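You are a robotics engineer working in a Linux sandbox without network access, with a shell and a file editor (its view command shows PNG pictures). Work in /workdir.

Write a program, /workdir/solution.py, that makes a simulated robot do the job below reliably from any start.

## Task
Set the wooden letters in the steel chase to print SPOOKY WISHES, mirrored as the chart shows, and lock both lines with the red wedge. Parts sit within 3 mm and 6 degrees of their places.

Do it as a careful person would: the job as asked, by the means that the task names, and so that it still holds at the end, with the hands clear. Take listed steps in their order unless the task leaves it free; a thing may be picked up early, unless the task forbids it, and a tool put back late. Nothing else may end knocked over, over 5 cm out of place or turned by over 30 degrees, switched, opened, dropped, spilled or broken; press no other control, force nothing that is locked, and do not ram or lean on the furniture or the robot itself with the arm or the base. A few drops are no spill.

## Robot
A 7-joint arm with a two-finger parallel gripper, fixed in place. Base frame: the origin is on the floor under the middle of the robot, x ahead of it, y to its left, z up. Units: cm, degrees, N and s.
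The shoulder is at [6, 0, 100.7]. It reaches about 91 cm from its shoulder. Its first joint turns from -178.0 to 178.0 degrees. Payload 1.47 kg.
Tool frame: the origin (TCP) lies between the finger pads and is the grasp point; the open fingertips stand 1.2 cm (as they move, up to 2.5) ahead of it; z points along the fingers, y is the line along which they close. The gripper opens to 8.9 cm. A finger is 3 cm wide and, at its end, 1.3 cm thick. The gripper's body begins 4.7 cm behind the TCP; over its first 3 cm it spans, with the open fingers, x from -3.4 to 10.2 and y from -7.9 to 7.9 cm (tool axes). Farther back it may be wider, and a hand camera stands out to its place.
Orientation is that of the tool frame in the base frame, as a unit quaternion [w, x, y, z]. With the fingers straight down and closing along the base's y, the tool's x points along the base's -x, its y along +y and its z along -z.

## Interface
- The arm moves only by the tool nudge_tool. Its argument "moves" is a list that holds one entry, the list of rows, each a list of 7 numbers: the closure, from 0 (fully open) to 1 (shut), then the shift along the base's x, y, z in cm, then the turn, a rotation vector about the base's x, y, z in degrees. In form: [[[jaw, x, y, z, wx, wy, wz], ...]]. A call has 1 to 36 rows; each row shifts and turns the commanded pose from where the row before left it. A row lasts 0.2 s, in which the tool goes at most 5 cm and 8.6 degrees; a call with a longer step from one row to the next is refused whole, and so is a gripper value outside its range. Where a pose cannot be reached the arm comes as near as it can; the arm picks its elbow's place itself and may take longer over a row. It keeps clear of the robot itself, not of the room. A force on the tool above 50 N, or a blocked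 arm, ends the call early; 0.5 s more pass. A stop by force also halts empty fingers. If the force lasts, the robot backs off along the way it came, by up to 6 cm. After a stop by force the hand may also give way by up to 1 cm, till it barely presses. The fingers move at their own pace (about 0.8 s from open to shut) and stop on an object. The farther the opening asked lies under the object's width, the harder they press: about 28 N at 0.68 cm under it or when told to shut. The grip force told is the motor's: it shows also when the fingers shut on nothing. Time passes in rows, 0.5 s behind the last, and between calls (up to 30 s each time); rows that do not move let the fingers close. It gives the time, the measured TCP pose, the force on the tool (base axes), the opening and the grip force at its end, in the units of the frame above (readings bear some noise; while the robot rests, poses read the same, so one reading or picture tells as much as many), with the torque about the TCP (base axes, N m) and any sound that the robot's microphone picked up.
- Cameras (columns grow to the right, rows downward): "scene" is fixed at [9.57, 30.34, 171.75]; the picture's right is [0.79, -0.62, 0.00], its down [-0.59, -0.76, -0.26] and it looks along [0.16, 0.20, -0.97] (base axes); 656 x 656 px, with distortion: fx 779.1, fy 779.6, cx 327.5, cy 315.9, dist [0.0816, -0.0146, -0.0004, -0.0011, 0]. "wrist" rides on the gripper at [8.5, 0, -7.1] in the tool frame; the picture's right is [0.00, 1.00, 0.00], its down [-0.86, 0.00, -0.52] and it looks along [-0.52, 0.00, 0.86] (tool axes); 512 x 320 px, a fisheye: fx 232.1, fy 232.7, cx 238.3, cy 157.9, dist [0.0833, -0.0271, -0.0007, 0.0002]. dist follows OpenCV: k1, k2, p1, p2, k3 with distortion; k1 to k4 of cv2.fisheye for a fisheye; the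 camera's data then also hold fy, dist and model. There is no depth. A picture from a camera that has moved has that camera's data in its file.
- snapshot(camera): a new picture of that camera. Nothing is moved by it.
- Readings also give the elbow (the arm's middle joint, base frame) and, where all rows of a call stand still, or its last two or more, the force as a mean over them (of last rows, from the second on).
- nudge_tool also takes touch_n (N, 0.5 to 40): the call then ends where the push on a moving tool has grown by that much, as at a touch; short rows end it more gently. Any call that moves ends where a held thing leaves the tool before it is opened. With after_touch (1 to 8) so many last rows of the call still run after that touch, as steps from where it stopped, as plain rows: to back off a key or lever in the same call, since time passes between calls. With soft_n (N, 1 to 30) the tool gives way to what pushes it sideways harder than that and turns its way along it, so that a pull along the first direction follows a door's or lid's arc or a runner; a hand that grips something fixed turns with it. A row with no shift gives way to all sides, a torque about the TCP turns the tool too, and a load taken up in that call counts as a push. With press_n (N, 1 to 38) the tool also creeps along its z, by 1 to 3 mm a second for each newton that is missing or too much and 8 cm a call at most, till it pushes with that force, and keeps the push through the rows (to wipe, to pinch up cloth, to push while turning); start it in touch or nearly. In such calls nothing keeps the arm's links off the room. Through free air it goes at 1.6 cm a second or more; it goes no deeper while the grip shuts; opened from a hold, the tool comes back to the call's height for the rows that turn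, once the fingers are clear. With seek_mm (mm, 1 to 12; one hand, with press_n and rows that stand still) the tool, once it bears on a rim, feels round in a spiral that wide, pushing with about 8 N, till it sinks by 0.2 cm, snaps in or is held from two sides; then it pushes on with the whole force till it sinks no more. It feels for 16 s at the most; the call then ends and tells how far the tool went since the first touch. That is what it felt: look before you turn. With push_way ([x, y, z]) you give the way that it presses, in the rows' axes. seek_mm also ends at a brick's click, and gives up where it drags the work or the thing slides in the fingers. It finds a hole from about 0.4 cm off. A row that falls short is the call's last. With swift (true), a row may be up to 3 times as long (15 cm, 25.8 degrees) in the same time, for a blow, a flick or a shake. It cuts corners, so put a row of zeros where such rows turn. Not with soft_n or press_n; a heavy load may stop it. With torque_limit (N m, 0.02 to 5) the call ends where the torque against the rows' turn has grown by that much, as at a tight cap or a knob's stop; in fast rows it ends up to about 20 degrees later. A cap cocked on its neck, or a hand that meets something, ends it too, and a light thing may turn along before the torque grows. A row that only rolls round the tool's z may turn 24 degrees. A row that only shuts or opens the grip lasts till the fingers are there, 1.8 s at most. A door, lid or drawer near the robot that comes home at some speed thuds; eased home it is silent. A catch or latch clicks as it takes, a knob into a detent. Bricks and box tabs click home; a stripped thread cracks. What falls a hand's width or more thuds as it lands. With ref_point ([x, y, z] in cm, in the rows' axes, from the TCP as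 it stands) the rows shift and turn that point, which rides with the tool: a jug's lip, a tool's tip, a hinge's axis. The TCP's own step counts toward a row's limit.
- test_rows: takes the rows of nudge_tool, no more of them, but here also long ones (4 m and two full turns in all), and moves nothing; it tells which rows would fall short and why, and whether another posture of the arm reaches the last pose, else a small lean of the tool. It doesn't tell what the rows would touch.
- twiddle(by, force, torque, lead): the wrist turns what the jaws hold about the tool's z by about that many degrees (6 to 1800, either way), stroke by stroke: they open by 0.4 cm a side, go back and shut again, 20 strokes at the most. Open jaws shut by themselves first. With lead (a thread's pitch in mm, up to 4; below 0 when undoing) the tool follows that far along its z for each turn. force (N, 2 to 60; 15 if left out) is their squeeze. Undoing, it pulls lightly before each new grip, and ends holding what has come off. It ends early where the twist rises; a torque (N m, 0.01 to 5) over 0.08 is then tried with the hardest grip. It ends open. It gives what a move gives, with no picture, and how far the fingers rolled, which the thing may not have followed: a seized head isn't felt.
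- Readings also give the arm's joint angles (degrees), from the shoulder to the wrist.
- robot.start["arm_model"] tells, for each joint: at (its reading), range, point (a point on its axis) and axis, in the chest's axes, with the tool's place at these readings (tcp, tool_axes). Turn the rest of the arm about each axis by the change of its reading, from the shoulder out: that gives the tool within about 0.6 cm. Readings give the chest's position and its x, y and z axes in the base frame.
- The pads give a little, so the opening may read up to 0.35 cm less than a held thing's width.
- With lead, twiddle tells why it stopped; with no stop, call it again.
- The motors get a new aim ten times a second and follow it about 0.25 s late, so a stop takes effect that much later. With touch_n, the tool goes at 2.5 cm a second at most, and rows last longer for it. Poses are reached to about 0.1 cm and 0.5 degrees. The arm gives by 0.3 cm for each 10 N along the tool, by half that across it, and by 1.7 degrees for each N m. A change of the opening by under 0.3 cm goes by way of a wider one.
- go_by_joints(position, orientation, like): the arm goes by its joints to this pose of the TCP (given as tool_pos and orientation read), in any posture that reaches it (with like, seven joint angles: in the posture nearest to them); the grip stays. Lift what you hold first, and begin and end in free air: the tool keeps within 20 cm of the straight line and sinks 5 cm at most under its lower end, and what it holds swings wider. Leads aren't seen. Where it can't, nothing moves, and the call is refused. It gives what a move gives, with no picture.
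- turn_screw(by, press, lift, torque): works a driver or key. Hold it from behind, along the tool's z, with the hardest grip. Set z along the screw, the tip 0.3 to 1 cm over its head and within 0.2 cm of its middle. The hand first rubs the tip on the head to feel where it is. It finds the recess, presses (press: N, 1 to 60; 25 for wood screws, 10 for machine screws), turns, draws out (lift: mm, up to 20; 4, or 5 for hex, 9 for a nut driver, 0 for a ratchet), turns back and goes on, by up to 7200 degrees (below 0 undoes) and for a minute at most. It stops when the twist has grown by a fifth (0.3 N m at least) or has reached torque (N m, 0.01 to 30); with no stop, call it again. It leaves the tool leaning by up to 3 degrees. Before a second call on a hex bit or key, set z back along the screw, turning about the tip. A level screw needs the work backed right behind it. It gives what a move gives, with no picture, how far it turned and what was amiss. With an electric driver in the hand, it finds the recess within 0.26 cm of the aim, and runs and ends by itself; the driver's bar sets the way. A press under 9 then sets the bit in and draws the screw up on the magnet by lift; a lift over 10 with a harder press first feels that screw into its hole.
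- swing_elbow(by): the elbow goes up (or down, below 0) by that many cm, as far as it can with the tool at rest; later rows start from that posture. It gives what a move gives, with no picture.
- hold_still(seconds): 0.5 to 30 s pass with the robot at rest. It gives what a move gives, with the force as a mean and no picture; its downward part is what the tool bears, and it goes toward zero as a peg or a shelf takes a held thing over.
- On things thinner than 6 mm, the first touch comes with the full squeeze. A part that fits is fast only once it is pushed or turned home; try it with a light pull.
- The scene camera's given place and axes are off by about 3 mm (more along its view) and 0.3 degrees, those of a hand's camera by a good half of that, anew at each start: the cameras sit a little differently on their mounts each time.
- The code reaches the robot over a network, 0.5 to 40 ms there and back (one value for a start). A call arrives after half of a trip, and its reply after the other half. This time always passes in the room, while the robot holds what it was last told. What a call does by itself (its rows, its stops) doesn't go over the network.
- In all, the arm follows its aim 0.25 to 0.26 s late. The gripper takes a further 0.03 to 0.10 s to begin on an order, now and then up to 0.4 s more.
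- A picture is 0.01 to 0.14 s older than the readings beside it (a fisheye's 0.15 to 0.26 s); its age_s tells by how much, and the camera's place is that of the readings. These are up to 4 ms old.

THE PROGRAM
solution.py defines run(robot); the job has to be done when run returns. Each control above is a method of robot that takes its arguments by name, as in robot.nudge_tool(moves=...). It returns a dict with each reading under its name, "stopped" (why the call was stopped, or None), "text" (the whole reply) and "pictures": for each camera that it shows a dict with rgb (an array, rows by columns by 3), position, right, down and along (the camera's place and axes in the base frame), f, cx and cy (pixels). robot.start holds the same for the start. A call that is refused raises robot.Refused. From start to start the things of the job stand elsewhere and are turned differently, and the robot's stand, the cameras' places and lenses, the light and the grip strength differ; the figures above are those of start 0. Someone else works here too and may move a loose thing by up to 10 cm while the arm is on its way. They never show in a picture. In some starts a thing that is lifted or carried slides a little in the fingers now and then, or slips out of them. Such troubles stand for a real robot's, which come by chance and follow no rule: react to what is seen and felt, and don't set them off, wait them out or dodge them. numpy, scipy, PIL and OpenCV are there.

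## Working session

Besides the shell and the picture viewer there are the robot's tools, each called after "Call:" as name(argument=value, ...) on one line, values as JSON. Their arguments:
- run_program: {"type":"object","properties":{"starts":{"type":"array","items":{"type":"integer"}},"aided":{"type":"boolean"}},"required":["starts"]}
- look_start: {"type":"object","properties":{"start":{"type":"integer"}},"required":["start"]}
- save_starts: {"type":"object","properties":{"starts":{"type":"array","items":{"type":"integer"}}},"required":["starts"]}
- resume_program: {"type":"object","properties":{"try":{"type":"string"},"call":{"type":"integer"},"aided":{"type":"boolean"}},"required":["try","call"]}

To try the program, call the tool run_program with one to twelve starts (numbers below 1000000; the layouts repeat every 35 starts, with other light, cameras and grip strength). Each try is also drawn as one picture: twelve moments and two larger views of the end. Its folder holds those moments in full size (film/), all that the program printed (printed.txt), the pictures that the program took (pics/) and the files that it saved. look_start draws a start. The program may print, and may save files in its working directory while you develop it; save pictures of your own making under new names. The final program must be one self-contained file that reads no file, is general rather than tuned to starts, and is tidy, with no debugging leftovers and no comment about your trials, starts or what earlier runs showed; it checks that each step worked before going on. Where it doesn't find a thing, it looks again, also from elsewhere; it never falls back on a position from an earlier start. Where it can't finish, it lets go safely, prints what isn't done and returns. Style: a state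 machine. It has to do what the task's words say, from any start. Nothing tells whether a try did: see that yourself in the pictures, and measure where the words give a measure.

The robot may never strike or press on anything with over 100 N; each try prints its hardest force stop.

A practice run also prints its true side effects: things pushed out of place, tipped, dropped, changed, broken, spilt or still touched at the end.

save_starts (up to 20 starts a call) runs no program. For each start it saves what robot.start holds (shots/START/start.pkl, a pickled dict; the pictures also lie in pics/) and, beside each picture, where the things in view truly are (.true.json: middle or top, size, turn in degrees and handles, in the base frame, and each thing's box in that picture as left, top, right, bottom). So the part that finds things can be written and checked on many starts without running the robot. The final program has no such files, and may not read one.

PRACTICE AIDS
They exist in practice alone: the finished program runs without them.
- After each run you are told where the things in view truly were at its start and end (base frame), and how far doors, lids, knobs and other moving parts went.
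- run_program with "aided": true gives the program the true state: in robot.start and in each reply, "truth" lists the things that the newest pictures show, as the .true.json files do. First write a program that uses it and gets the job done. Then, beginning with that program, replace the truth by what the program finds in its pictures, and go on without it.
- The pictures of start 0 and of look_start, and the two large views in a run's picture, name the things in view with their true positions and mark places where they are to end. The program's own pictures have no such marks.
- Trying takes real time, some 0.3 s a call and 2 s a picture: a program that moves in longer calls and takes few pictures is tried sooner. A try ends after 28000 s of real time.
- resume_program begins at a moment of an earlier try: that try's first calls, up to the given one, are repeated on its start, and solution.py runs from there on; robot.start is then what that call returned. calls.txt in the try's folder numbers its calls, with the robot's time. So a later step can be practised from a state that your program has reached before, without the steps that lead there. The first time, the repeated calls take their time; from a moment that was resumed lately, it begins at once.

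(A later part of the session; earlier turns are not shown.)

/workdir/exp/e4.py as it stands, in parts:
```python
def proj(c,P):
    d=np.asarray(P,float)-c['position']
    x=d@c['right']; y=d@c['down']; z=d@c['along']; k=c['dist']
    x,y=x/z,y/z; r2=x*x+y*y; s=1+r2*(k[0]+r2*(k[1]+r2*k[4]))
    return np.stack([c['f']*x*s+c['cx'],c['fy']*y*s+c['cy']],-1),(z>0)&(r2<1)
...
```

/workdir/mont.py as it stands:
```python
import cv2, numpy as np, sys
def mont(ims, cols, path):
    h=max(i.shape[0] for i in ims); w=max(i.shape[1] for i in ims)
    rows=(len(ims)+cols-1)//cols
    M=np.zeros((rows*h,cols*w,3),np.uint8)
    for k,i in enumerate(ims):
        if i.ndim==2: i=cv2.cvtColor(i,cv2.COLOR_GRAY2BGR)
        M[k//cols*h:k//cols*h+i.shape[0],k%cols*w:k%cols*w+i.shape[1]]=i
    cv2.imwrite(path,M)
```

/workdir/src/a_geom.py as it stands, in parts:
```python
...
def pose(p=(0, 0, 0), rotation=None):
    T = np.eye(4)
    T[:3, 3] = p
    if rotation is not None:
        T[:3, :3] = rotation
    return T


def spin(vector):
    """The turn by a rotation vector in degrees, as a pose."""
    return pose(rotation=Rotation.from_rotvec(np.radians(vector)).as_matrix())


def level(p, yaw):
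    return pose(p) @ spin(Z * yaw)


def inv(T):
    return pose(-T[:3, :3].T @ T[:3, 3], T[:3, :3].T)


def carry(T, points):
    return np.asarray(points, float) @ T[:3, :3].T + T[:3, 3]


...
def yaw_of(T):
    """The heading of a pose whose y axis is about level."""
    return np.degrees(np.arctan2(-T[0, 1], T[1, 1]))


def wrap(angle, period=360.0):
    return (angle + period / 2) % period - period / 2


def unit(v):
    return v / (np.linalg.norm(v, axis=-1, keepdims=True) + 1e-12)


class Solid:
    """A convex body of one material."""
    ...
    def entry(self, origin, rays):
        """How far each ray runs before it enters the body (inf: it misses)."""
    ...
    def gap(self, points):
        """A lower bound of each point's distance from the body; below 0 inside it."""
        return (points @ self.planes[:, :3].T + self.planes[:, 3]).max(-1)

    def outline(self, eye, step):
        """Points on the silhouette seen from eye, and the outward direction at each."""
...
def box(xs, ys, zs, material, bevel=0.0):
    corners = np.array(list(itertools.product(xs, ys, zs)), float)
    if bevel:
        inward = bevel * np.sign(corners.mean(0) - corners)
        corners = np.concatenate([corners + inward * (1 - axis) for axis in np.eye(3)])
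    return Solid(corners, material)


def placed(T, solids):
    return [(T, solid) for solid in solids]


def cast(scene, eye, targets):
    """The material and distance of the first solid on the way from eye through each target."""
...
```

View /workdir/v/a.png

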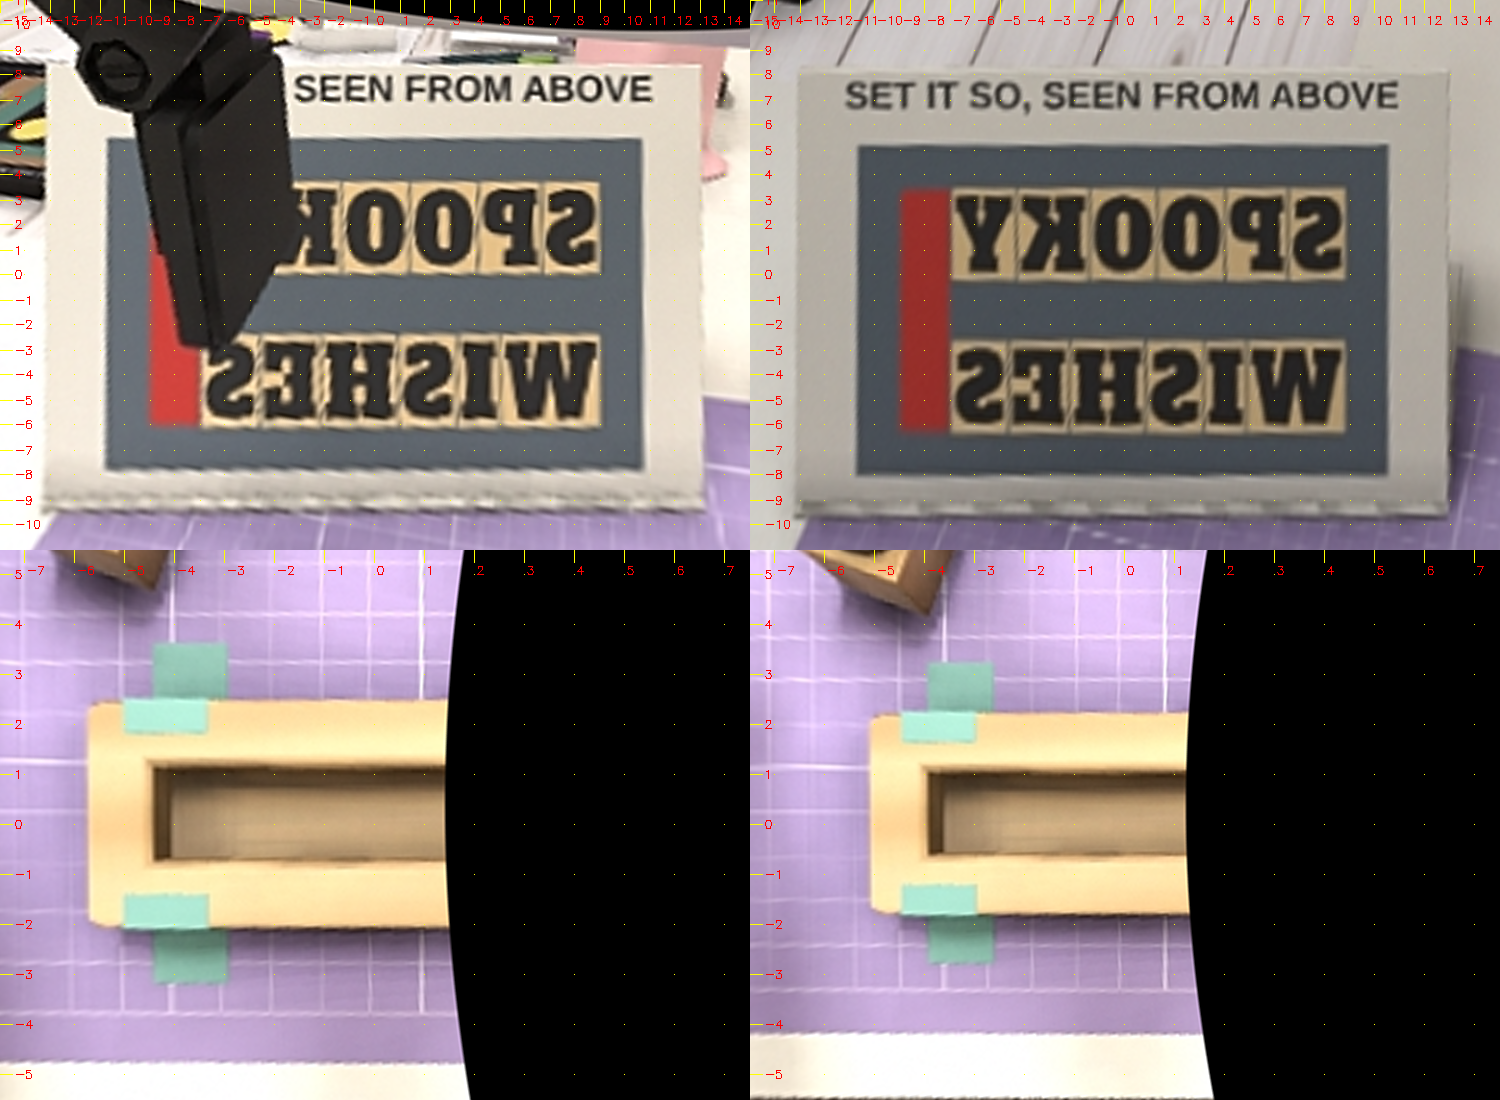

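```bash
cd /workdir; cat > mkglyph.py <<'EOF'
import numpy as np, textwrap
G={}
def conv(c,*rings): return [np.array([((x-c[0])/180,-(y-c[1])/180) for x,y in r]) for r in rings]
G['S']=conv((306,306),[(183,130),(215,108),(260,96),(310,93),(365,99),(405,120),(430,160),(441,215),(433,275),(405,318),(365,346),(320,370),(302,390),(306,410),(322,415),(338,407),(346,385),(438,385),(438,488),(400,506),(355,515),(305,518),(250,510),(205,483),(177,440),(168,385),(178,325),(210,282),(255,254),(300,234),(314,218),(308,202),(290,198),(274,205),(266,224),(183,224)])
G['P']=conv((918,306),[(1068,97),(1068,183),(1044,183),(1044,425),(1069,425),(1069,514),(890,514),(890,425),(922,425),(922,348),(860,346),(815,330),(782,295),(766,250),(767,195),(783,140),(818,108),(870,97)],[(922,183),(922,272),(905,270),(890,255),(886,225),(890,198),(903,185)])
G['K']=conv((306,918),[(133,710),(295,710),(295,795),(280,795),(343,865),(343,795),(320,795),(320,710),(482,710),(482,797),(459,797),(459,1038),(481,1038),(481,1130),(318,1130),(318,1038),(338,1038),(338,975),(320,975),(245,1130),(128,1130),(128,1038),(158,1035),(228,875),(155,795),(133,795)])
G['Y']=conv((918,918),[(762,708),(886,708),(886,795),(878,795),(905,880),(932,795),(920,795),(920,708),(1073,708),(1073,793),(1057,793),(976,985),(976,1030),(996,1030),(996,1128),(840,1128),(840,1030),(862,1030),(862,985),(785,793),(762,793)])
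G['W']=conv((1525,924),[(1272,714),(1408,714),(1408,805),(1400,805),(1415,935),(1452,714),(1575,714),(1612,935),(1632,805),(1615,805),(1615,714),(1777,714),(1777,805),(1755,805),(1692,1134),(1566,1134),(1522,905),(1478,1134),(1352,1134),(1290,805),(1272,805)])
G['E']=conv((1530,1532),[(1387,1323),(1673,1323),(1673,1410),(1650,1410),(1650,1645),(1673,1645),(1673,1742),(1387,1742),(1387,1570),(1484,1570),(1484,1645),(1535,1645),(1535,1555),(1497,1555),(1497,1495),(1535,1495),(1535,1408),(1484,1408),(1484,1483),(1387,1483)])
def quad(q): q=np.array(q,float); return np.r_[q,q[::-1]*[1,-1],-q,q[::-1]*[-1,1]]
G['O']=[quad([(.25,1.165),(.58,1.07),(.81,.82),(.905,.35)]),quad([(.08,.63),(.155,.48)])]
G['I']=[quad([(.52,1.16),(.52,.67),(.385,.67)])]
h=[(.05,1.16),(1.045,1.16),(1.045,.68),(.915,.68),(.915,-.68),(1.045,-.68),(1.045,-1.16),(.05,-1.16),(.05,-.69),(.17,-.69),(.17,-.19)]
t=[(.17,.205),(.17,.66),(.05,.66)]
r=np.array(t+h); G['H']=[np.r_[r,r[::-1]*[-1,1]]]
def text(G):
    out='OUTLINES = {\n'
    for k in 'SPOKYWIHE':
        s=' / '.join(' '.join('%d,%d'%tuple(np.round(p*100)) for p in ring) for ring in G[k])
        lines=textwrap.wrap(s,88)
        out+='    "%s": '%k+'\n         '.join('"%s%s"'%(l,' ' if i<len(lines)-1 else '') for i,l in enumerate(lines))+',\n'
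    return out+'}\n'
if __name__=='__main__': print(text(G))
EOF
python3 - <<'EOF'
import mkglyph
src='''# ---------------------------------------------------------------- the things on the bench

BENCH_HEIGHT = 75.0

# The chase's frame: x towards the closed end, y towards the upper line, z up from the mat.
LINES = ((2.35, "SPOOKY"), (-2.35, "WISHES"))
HALF_LENGTH, HALF_WIDTH, WALL, BAR = 6.99, 3.8, 1.3, 0.9
BED, RIM = 0.5, 1.65
WEDGE_PLACE = pose([-6.17, 0, BED])

# A block's frame: at the middle of its foot, x across the letter, y towards its head.
WIDTHS = dict(S=1.8, P=1.96, O=2.12, K=2.27, Y=2.03, W=3.1, I=1.33, H=2.37, E=1.89)
BODY, SHOULDER, TYPE_HIGH = 2.8, 2.15, 2.3
WEDGE = "wedge"

# The raised, mirrored letters as seen from above, in hundredths of a cm.
''' + mkglyph.text(mkglyph.G) + '''GLYPHS = {letter: [np.array([pair.split(",") for pair in ring.split()], float) / 100
                   for ring in rings.split("/")] for letter, rings in OUTLINES.items()}


def chase_shape():
    long, wide = HALF_LENGTH + WALL, HALF_WIDTH + WALL
    walls = [((-long, long), (side * HALF_WIDTH, side * wide)) for side in (-1, 1)]
    walls += [((side * HALF_LENGTH, side * long), (-wide, wide)) for side in (-1, 1)]
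    walls.append(((-5.17, long), (-BAR, BAR)))
    bed = box((-long + 0.3, long - 0.3), (-wide + 0.3, wide - 0.3), (0, BED), "bed")
    return [bed] + [box(xs, ys, (0, RIM), "steel", 0.09) for xs, ys in walls]


def wedge_shape():
    """The wedge's frame: at the middle of its foot, x across it, y along it."""
    rings = ((0.31, 3.42, 0.0), (0.79, 3.7, 0.8), (0.79, 3.7, 2.2))
    body = [(i * x, j * y, z) for x, y, z in rings for i in (-1, 1) for j in (-1, 1)]
    return [Solid(body, "red"), box((-0.6, 0.6), (-1.8, 1.8), (2.2, 4.0), "red", 0.08)]


SHAPES = {letter: [box((-w / 2, w / 2), (-BODY / 2, BODY / 2), (0, SHOULDER), "wood", 0.05)]
          for letter, w in WIDTHS.items()}
SHAPES[WEDGE] = wedge_shape()
CHASE = chase_shape()
HOLDER = [box((-1.95, 1.95), (-4.95, 4.95), (0, 1.7), "wood")]

CHART_FACE = pose([0, -3.65, 0]) @ spin(X * 69)
CHART = [
    Solid([(x, y, z) for x in (-13, 13) for y, z in ((-3.65, 0), (2.6, 16.3), (3, 16.3), (4.5, 0))], "card"),
    Solid(carry(CHART_FACE, list(itertools.product((-10.68, 10.68), (1.4, 14.44), (0, 0.03)))), "slate"),
]


def slots(line):
    """The letters of a line with their places in the chase, from the closed end on."""
    y, word = LINES[line]
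    ends = HALF_LENGTH - np.cumsum([WIDTHS[letter] for letter in word])
    return [(letter, pose([end + WIDTHS[letter] / 2, y, BED])) for letter, end in zip(word, ends)]


# ---------------------------------------------------------------- the hand (tool frame)

WIDEST, PAD = 8.9, 1.45


def down(p, yaw, pitch=0.0):
    """A tool pose with the fingers down; a positive pitch raises the camera."""
    return level(p, yaw) @ spin(Y * 180) @ spin(Y * pitch)


def finger_tip(opening):
    """How far the tips stand ahead of the tool's origin: the fingers swing on links."""
    return np.sqrt(5.5 ** 2 - (opening / 2 - 0.92) ** 2) - 3.1


def finger_shape(opening):
    tip = finger_tip(opening)
    profile = ((0, 0.06), (0.2, 0), (0.74, 0), (0, 3.7), (0.92, 3.7))
    return [Solid([(x, side * (opening / 2 + y), tip - back) for x in (-PAD, PAD) for y, back in profile], "finger")
            for side in (-1, 1)]


def link_shape(opening):
    """What carries the fingers, as far as the hand camera sees it."""
    inner, tip = opening / 2, finger_tip(opening)
    solids = [box((-2.6, 2.6), (-5.3, 5.3), (-9, -4.4), "link")]
    for side in (-1, 1):
        profile = ((inner - 0.3, tip - 3.2), (inner + 2.0, tip - 2.7), (inner + 4.0, tip - 5), (inner - 0.3, -5))
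        solids.append(Solid([(x, side * y, z) for x in (-1.8, 1.8) for y, z in profile], "link"))
        solids.append(box((-0.9, 1.2), (side * (inner + 0.3), side * (inner + 1.7)), (tip - 4, tip - 1.2), "link"))
        solids.append(box((-1, 1), (side * 5, side * 8.4), (-8, -4.7), "link"))
    return solids


'''
open('src/b_things.py','w').write(src)
EOF
cat > src/c_view.py <<'EOF'
# ---------------------------------------------------------------- pictures

MAT_HUE = (0.105, 0.285)  # the purple mat's log(R/G) and log(B/G) under white light

# For the edge between an inner and an outer material: a mix of R, G, B that rises outwards.
CONTRAST = {
    ("steel", "bed"): (0.3, 0.5, 0.2),
    ("steel", ""): (1.0, -0.3, 0.0),
    ("steel", "wood"): (1.0, 0.0, -1.0),
    ("slate", "card"): (0.3, 0.5, 0.2),
    ("ink", "wood"): (0.7, 0.3, 0.0),
    **{("wood", outer): (-1.0, 0.0, 1.0) for outer in ("", "bed", "steel")},
    **{("red", outer): (-1.0, 1.0, 0.0) for outer in ("", "bed", "steel", "wood")},
    **{("finger", outer): (0.3, 0.5, 0.2) for outer in ("", "bed")},
}


def ramp(x, low, high):
    return np.clip((x - low) / (high - low), 0, 1)


def camera_of(picture):
    axes = np.column_stack([picture["right"], picture["down"], picture["along"]])
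    return pose(picture["position"], Rotation.from_matrix(axes).as_matrix())


class View:
    """A picture, white-balanced on the mat, with its camera and the hand that shows in it."""

    def __init__(self, picture, camera, hand=()):
        self.lens = {key: picture[key] for key in ("f", "fy", "cx", "cy", "dist", "model")}
        self.camera, self.hand = camera, list(hand)
        rgb = np.asarray(picture["rgb"], np.float32)
        smooth = cv2.GaussianBlur(rgb, (0, 0), 0.7) + 6
        a, b = np.log(smooth[..., 0] / smooth[..., 1]), np.log(smooth[..., 2] / smooth[..., 1])
        grey = smooth.mean(2)
        purple = (a + b > 0.24) & (b > 0.1) & (a < 0.45) & (grey > 0.35 * np.percentile(grey, 90))
        cast_a = cast_b = 0.0
        brightness = np.percentile(grey, 75)
        if purple.mean() > 0.01:
            cast_a, cast_b = np.median(a[purple]) - MAT_HUE[0], np.median(b[purple]) - MAT_HUE[1]
            brightness = np.median(grey[purple])
        a, b, grey = a - cast_a, b - cast_b, grey / brightness
        self.rgb = rgb * np.float32(np.exp([-cast_a, 0, -cast_b]) * 150 / brightness)
        red = ramp(a, 0.4, 0.7)
        mat = ramp(a + b, 0.18, 0.3) * ramp(b, 0.1, 0.2) * (1 - red)
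        wood = ramp(a - b, 0.2, 0.38) * ramp(-b, 0.1, 0.2) * ramp(grey, 0.15, 0.3) * (1 - red)
        steel = ramp(b - a, 0.1, 0.18) * ramp(-a, 0.0, 0.06) * ramp(grey, 0.15, 0.25)
        plain = (1 - red) * (1 - mat) * (1 - wood)
        self.colours = dict(red=red, mat=mat, wood=wood, steel=steel, dark=plain * ramp(grey, 0.85, 0.6),
                            pale=plain * (1 - steel) * ramp(grey, 0.6, 0.9))
        border = ndimage.binary_opening(rgb.max(2) < 4, iterations=2)
        self.lit = ndimage.binary_erosion(~border, iterations=3)

    @property
    def eye(self):
        return self.camera[:3, 3]

    def project(self, points):
        x, y, z = np.moveaxis(carry(inv(self.camera), points), -1, 0)
        lens, k = self.lens, self.lens["dist"]
        if lens["model"] == "fisheye":
            radius = np.hypot(x, y) + 1e-9
            angle = np.arctan2(radius, z)
            scale = angle * np.polyval([*k[3::-1], 1], np.minimum(angle, 1.4) ** 2) / radius
        else:
            z = np.maximum(z, 1e-3)
            scale = np.polyval([k[1], k[0], 1], np.minimum((x * x + y * y) / z ** 2, 1)) / z
        return np.stack([lens["f"] * x * scale + lens["cx"], lens["fy"] * y * scale + lens["cy"]], -1)

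    @staticmethod
    def read(image, pixels):
        """An image's values at these pixels; 0 outside it."""
        return ndimage.map_coordinates(image, [pixels[..., 1], pixels[..., 0]], output=np.float32, order=1)

    def sample(self, image, points):
        return self.read(image, self.project(points))

    def pixel_size(self, point):
        return np.linalg.norm(point - self.eye) / self.lens["f"]

    def cover(self, scene):
        """The pixels that these solids fill."""
        mask = np.zeros(self.lit.shape, np.uint8)
        for T, solid in scene:
            ring = cv2.convexHull(np.int32(16 * self.project(carry(T, solid.corners))))
            cv2.fillConvexPoly(mask, ring, 1, shift=4)
        return mask > 0

    def clear(self, scene=()):
        """The pixels that neither the hand nor these solids hide."""
        return self.lit & ~ndimage.binary_dilation(self.cover(self.hand + list(scene)), iterations=2)


def grid(xs, ys, z, step):
    """Level points that fill a rectangle, as rows by columns by 3."""
    axes = [(lo + hi) / 2 + step * (np.arange(n) - (n - 1) / 2)
            for lo, hi in (xs, ys) for n in [int((hi - lo) / step) + 1]]
    x, y = np.meshgrid(*axes)
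    return np.stack([x, y, np.full_like(x, z)], -1)


def search(views, marks, around, span, yaws, step, hidden=()):
    """Slides and turns coloured marks over the bench; gives the best pose and the share that agrees.

    marks holds groups of (colour, points in the thing's frame); each group counts the same.
    """
    reach = int(max(np.hypot(*points[:, :2].T).max() for _, points in marks) / step) + 1
    half = (int(span / step) + reach + 0.25) * step
    clear = [view.clear(hidden) for view in views]
    layers = {}
    for colour, points in marks:
        for z in set(points[:, 2].round(1)):
            plane = carry(around, grid((-half, half), (-half, half), z, step))
            pixels = [view.project(plane) for view in views]
            seen = sum(View.read(mask, at) for mask, at in zip(clear, pixels))
            found = sum(View.read(view.colours[colour] * mask, at) for view, mask, at in zip(views, clear, pixels))
            layers[colour, z] = (found + 0.05) / (seen + 0.2)
    size, best = len(plane) - 2 * reach, (-1.0, None)
    for yaw in yaws:
        score = np.zeros((size, size), np.float32)
        for colour, points in marks:
            cells = np.rint(carry(spin(Z * yaw), points)[:, :2] / step).astype(int) + reach
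            for (i, j), z in zip(cells, points[:, 2].round(1)):
                score += layers[colour, z][j:j + size, i:i + size] / (len(points) * len(marks))
        row, column = np.unravel_index(score.argmax(), score.shape)
        if score[row, column] > best[0]:
            place = step * (np.array([column, row]) - (size - 1) / 2)
            best = (float(score[row, column]), around @ level([*place, 0], yaw))
    return best[1], best[0]


def glyph_edges(letter, eye, step):
    """Points on the border of a raised letter as seen from eye, and the outward direction at each."""
    points, outward = [], []
    for index, ring in enumerate(GLYPHS[letter]):
        sense = np.sign(cv2.contourArea(np.float32(ring), oriented=True)) * (-1 if index else 1)
        for a, b in zip(ring, np.roll(ring, -1, 0)):
            count = int(np.linalg.norm(b - a) / step + 0.3)
            away = sense * np.cross([*(b - a), 0], Z)
            z = SHOULDER if away @ (eye - [*a, SHOULDER]) > 0 else TYPE_HIGH
            normal = unit(np.cross([*(b - a), 0], [*a, z] - eye))
            for k in range(count):
                points.append([*(a + (b - a) * (k + 0.5) / count), z])
                outward.append(normal * np.sign(normal @ away))
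    return np.array(points), np.array(outward)


def visible_edges(view, T, solids, letter, others):
    """The edges of a body that should show: points and outward directions in its frame, and colour mixes."""
    eye, own_eye = view.eye, carry(inv(T), view.eye)
    pixel = view.pixel_size(T[:3, 3])
    scene = placed(T, solids) + list(others) + view.hand
    edges = [(*solid.outline(own_eye, 3 * pixel), solid) for solid in solids]
    points, outward = (np.concatenate([edge[i] for edge in edges]) for i in (0, 1))
    inner = np.concatenate([[solid.material] * len(p) for p, _, solid in edges])
    P, N = carry(T, points), outward @ T[:3, :3].T
    material, depth = cast(scene, eye, np.concatenate([P - 0.02 * N, P + 0.03 * N, P + 2.5 * pixel * N]))
    (within, near, far), depth = material.reshape(3, -1), depth[:len(P)]
    own_depth = np.concatenate([solid.entry(own_eye, unit(p - 0.02 * n - own_eye)) for p, n, solid in edges])
    shows = (within == inner) & (near == far) & (depth > own_depth - 0.01)
    mixes = np.array([CONTRAST.get(pair, (0, 0, 0)) for pair in zip(inner, near)]).reshape(-1, 3) * shows[:, None]
    if letter in GLYPHS and own_eye[2] > TYPE_HIGH + 0.3 * np.linalg.norm(own_eye):
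        p, n = glyph_edges(letter, own_eye, 2.5 * pixel)
        shows = cast(scene, eye, carry(T, p))[1] > np.linalg.norm(p - own_eye, axis=1) - 0.1
        points, outward = np.r_[points, p], np.r_[outward, n]
        mixes = np.r_[mixes, np.outer(shows, CONTRAST["ink", "wood"])]
    keep = mixes.any(1) & (view.sample(view.lit, carry(T, points)) > 0.99)
    return points[keep], outward[keep], mixes[keep]


def edge_offsets(view, P, N, mixes, reach):
    """How many pixels outwards each edge lies in the picture, whether it was found, and pixels to a cm."""
    at = view.project(P)
    along = unit(view.project(P + 0.01 * np.cross(N, unit(P - view.eye))) - at)
    across = along[:, ::-1] * [1, -1]
    scale = ((view.project(P + 0.01 * N) - at) * across).sum(1) / 0.01
    across *= np.sign(scale)[:, None]
    steps = np.arange(-reach - 1, reach + 1.01, 0.25)
    pixels = at[:, None, None] + steps[:, None, None] * across[:, None, None] \
        + np.array([-0.8, 0, 0.8])[:, None] * along[:, None, None]
    profile = sum(view.read(view.rgb[..., c], pixels).mean(2) * mixes[:, c, None] for c in range(3))
    slope = 4 * ndimage.gaussian_filter1d(profile, 2.5, axis=1, order=1)
    peak = slope[:, 4:-4].argmax(1) + 4
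    before, top, after = (slope[np.arange(len(P)), peak + k] for k in (-1, 0, 1))
    offset = steps[peak] + 0.25 * np.clip((before - after) / (2 * (before - 2 * top + after) - 1e-9), -1, 1)
    return offset, (top > 2.0) & (top >= before) & (top >= after), abs(scale)


def fit(views, T, solids, spread, others=(), letter=None, axes=None, reaches=(5, 3, 2, 2)):
    """Moves a body till its edges lie on those in the pictures; gives its pose and the share that do.

    spread is how far it may be off: three shifts (cm) and three turns (degrees), along and about
    the base's axes or the given ones.
    """
    frame = pose(T[:3, 3], None if axes is None else axes[:3, :3])
    own, total, spread = inv(frame) @ T, np.zeros(6), np.maximum(spread, 1e-4)
    share = 0.0
    for turn, reach in enumerate(reaches):
        if turn % 2 == 0:
            edges = [visible_edges(view, T, solids, letter, others) for view in views]
        rows, offsets, count = [np.zeros((0, 6))], [np.zeros(0)], 0
        for view, (points, outward, mixes) in zip(views, edges):
            if len(points):
                P, N = carry(T, points), outward @ T[:3, :3].T
                offset, found, scale = edge_offsets(view, P, N, mixes, reach)
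                lever = np.radians(np.cross(P - T[:3, 3], N))
                rows.append((np.c_[N @ frame[:3, :3], lever @ frame[:3, :3]] * scale[:, None])[found])
                offsets.append(offset[found])
                count += len(points)
        J, miss = np.concatenate(rows) * spread, np.concatenate(offsets)
        if len(miss) < 10:
            return T, 0.0
        change = np.zeros(6)
        for width in np.geomspace(reach / 2, 0.4, 6):
            weighted = J.T / (1 + ((miss - J @ change) / width) ** 2) / 0.7 ** 2
            change = np.linalg.solve(weighted @ J + np.eye(6), weighted @ miss - total / spread)
        total += change * spread
        T = frame @ pose(total[:3]) @ spin(total[3:]) @ own
        share = np.sum(abs(miss - J @ change) < 0.8) / count
    return T, share


EOF
cat > src/d_find.py <<'EOF'
# ---------------------------------------------------------------- finding things

def ring(x, y, z, step):
    """Points round a level rectangle with these half sides."""
    inner = grid((-x, x), (-y, y), z, step)
    sides = [inner[0] * [1, 0, 1] + s * y * Y for s in (-1, 1)] + [inner[:, 0] * [0, 1, 1] + s * x * X for s in (-1, 1)]
    return np.concatenate(sides)


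def patch(xs, ys, z, step):
    return grid(xs, ys, z, step).reshape(-1, 3)


def on_chart(*patches):
    return carry(CHART_FACE, np.concatenate([patch(xs, ys, 0, 2.0) for xs, ys in patches]))


CHASE_MARKS = (
    ("steel", ring(7.6, 4.45, RIM, 1.2)),
    ("steel", patch((-4.5, 6.6), (0, 0), RIM, 1.0)),
    ("pale", np.concatenate([patch((-5.5, 5.5), (y, y), 1.0, 1.0) for y, _ in LINES])),
    ("mat", ring(9.8, 6.2, 0.5, 1.5)),
)
CHART_MARKS = (
    ("steel", on_chart(((-9, 9), (2.2, 2.2)), ((-6, 8), (7.8, 7.8)), ((9.8, 9.8), (2.2, 13.4)))),
    ("steel", on_chart(((-9, 9), (13.5, 13.5)), ((-9.9, -9.9), (2.2, 13.4)))),
    ("red", on_chart(((-8, -8), (3.8, 11.9)))),
    ("pale", on_chart(((-11.8, -11.8), (2.2, 13.4)), ((11.8, 11.8), (2.2, 13.4)), ((-10, 10), (0.7, 0.7)))),
)
HOLDER_MARKS = (("wood", ring(1.4, 4.4, 1.7, 0.7)), ("mat", ring(2.9, 5.8, 0.5, 1.0)))
ON_BENCH = (1, 1, 0, 0, 0, 5)


def find_mat(views):
    """The middle and heading of the largest patch of mat within reach, or None."""
    plane = grid((-90, 100), (-95, 95), BENCH_HEIGHT, 1.0)
    purple = np.max([view.sample(view.colours["mat"] * view.lit, plane) for view in views], 0) > 0.6
    purple = ndimage.binary_opening(ndimage.binary_closing(ndimage.binary_opening(purple), iterations=2), iterations=2)
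    labels, count = ndimage.label(purple)
    if not count or np.bincount(labels.ravel())[1:].max() < 200:
        return None
    points = plane[labels == 1 + np.bincount(labels.ravel())[1:].argmax()]
    middle, (length, width), heading = cv2.minAreaRect(np.float32(points[:, :2]))
    return level([*middle, BENCH_HEIGHT], heading + 90 * (length < width))


def find_chase(views, mat):
    T, score = search(views, CHASE_MARKS, mat, 40, range(0, 360, 5), 0.5)
    fits = [fit(views, T @ spin(Z * turn), CHASE, (1, 1, 0.3, 0, 0, 5), reaches=(7, 5, 3, 2)) for turn in (0, 180)]
    T, share = max(fits, key=lambda result: result[1])
    print('chase',round(score,2),[round(f[1],2) for f in fits])
    return T if score > 0.6 and share > 0.5 else None


def find_chart(views, chase):
    T, score = search(views, CHART_MARKS, chase @ pose(Y * 12), 22, range(-60, 61, 4), 0.5)
    T, share = fit(views, T, CHART, ON_BENCH, reaches=(8, 5, 3, 2))
    print('chart',round(score,2),round(share,2))
    return T if score > 0.55 and share > 0.3 else None


def find_holder(views, chase, hidden):
    T, score = search(views, HOLDER_MARKS, chase @ pose(X * 25), 24, range(0, 180, 6), 0.4, hidden)
    print('holder',round(score,2))
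    return T if score > 0.6 else None


EOF
cat > tv.py <<'EOF'
import pickle,json,time,glob,sys
for f in sorted(glob.glob('src/[a-d]_*.py')): exec(open(f).read())
from mont import mont
L=lambda p:pickle.load(open(p,'rb'))
def toolof(c):
    q=c['orientation']; return pose(c['tool_pos'],Rotation.from_quat([*q[1:],q[0]]).as_matrix())
def mkview(f,fix=np.eye(4)):
    c=L(f); T=toolof(c); o=c['opening'] or 8.9
    v=View(c,T@fix@inv(T)@camera_of(c),placed(T,finger_shape(o)+link_shape(o))); v.tool=T; v.c=c; v.opening=o; return v
def draw(v,items,z=2,crop=None):
    im=cv2.resize(np.clip(255*(v.rgb[:,:,::-1]/255)**.75,0,255).astype(np.uint8),None,fx=z,fy=z,interpolation=cv2.INTER_CUBIC)
    for T,solids,letter,others in items:
        if T is None: continue
        p,n,m=visible_edges(v,T,solids,letter,others)
        for u in v.project(carry(T,p)): cv2.circle(im,(int((u[0]+.5)*z*16-8),int((u[1]+.5)*z*16-8)),14,(0,255,0),-1,cv2.LINE_AA,4)
    if crop: x,y,w,h=crop; im=im[int(y*z):int((y+h)*z),int(x*z):int((x+w)*z)]
    return im
EOF
cat > t.py <<'EOF'
from tv import *
ims=[];res={}
for s in [1,3,4,5,15,19,20,22,25,26,29,32]:
    t0=time.time()
    c=L(f'shots/{s}/start.pkl')['pictures']['scene']; mat=find_mat([View(c,camera_of(c))])
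    vs=[mkview(f'runs/010_start{s}/{n}.pkl') for n in ('s0','s1','s2')]
    C=find_chase(vs,mat); K=find_chart(vs,C); H=find_holder(vs,C,placed(K,CHART))
    rel=lambda T:(carry(inv(C),T[:3,3]).round(2),round(wrap(yaw_of(T)-yaw_of(C)),1))
    print(s,C[:3,3].round(2),round(yaw_of(C),2),'mat',*rel(mat),'chart',*rel(K),'holder',*rel(H),'gap',[round(float(CHART[0].gap(carry(inv(K)@C,[[u,2.35+8.3,9.2]]))[0]),1) for u in (-5,0,5.5)],round(time.time()-t0,1))
    res[s]=(C,K,H)
    ims.append(draw(vs[1],[(C,CHASE,None,placed(K,CHART)),(K,CHART,None,()),(H,HOLDER,None,())],1))
    ims[-1][~vs[1].clear()]//=2
pickle.dump(res,open('fix010.pkl','wb'))
mont(ims,3,'v/a.png')
EOF
python3 t.py | paste - - - -
```

```text
chase 0.89 [np.float64(0.82), np.float64(0.79)]	chart 0.81 0.82	holder 0.7	1 [30.01 59.73 75.02] -45.11 mat [ 2.392e+01  3.140e+00 -2.000e-02] 178.5 chart [-10.35  10.55   0.  ] 5.9 holder [39.4  1.6  0. ] 0.0 gap [0.3, 0.8, 2.8] 2.5
chase 0.9 [np.float64(0.85), np.float64(0.82)]	chart 0.87 0.82	holder 0.66	3 [53.5  46.   75.16] -89.99 mat [19.5   3.99 -0.16] 180.0 chart [-5.56 14.76  0.  ] 8.4 holder [39.4  1.6  0. ] 0.0 gap [3.8, 4.4, 5.2] 2.0
chase 0.9 [np.float64(0.85), np.float64(0.81)]	chart 0.85 0.76	holder 0.69	4 [23.31 66.86 74.98] -45.09 mat [13.82  3.79  0.02] -179.9 chart [-1.21 15.72 -0.  ] -5.4 holder [38.6  1.6  0. ] 0.0 gap [4.9, 4.5, 4.0] 1.8
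chase 0.89 [np.float64(0.77), np.float64(0.74)]	chart 0.84 0.8	holder 0.69	5 [12.38 63.12 75.27] -45.07 mat [23.86  4.27 -0.27] -179.9 chart [-10.52   9.93  -0.  ] 0.8 holder [39.4  1.6  0. ] 0.0 gap [-0.7, -0.6, 3.0] 1.5
chase 0.82 [np.float64(0.62), np.float64(0.59)]	chart 0.75 0.68	holder 0.63	15 [12.41 56.12 75.27] -44.98 mat [13.59  3.51 -0.27] 180.0 chart [-7.42  9.65 -0.  ] -0.3 holder [38.2  1.6  0. ] 0.0 gap [-1.1, -1.1, -0.1] 1.5
chase 0.9 [np.float64(0.81), np.float64(0.77)]	chart 0.78 0.68	holder 0.59	Traceback (most recent call last):
  File "/workdir/t.py", line 9, in <module>
    print(s,C[:3,3].round(2),round(yaw_of(C),2),'mat',*rel(mat),'chart',*rel(K),'holder',*rel(H),'gap',[round(float(CHART[0].gap(carry(inv(K)@C,[[u,2.35+8.3,9.2]]))[0]),1) for u in (-5,0,5.5)],round(time.time()-t0,1))
                                                                                          ~~~^^^
  File "/workdir/t.py", line 8, in <lambda>
    rel=lambda T:(carry(inv(C),T[:3,3]).round(2),round(wrap(yaw_of(T)-yaw_of(C)),1))
                               ~^^^^^^
TypeError: 'NoneType' object is not subscriptable
```

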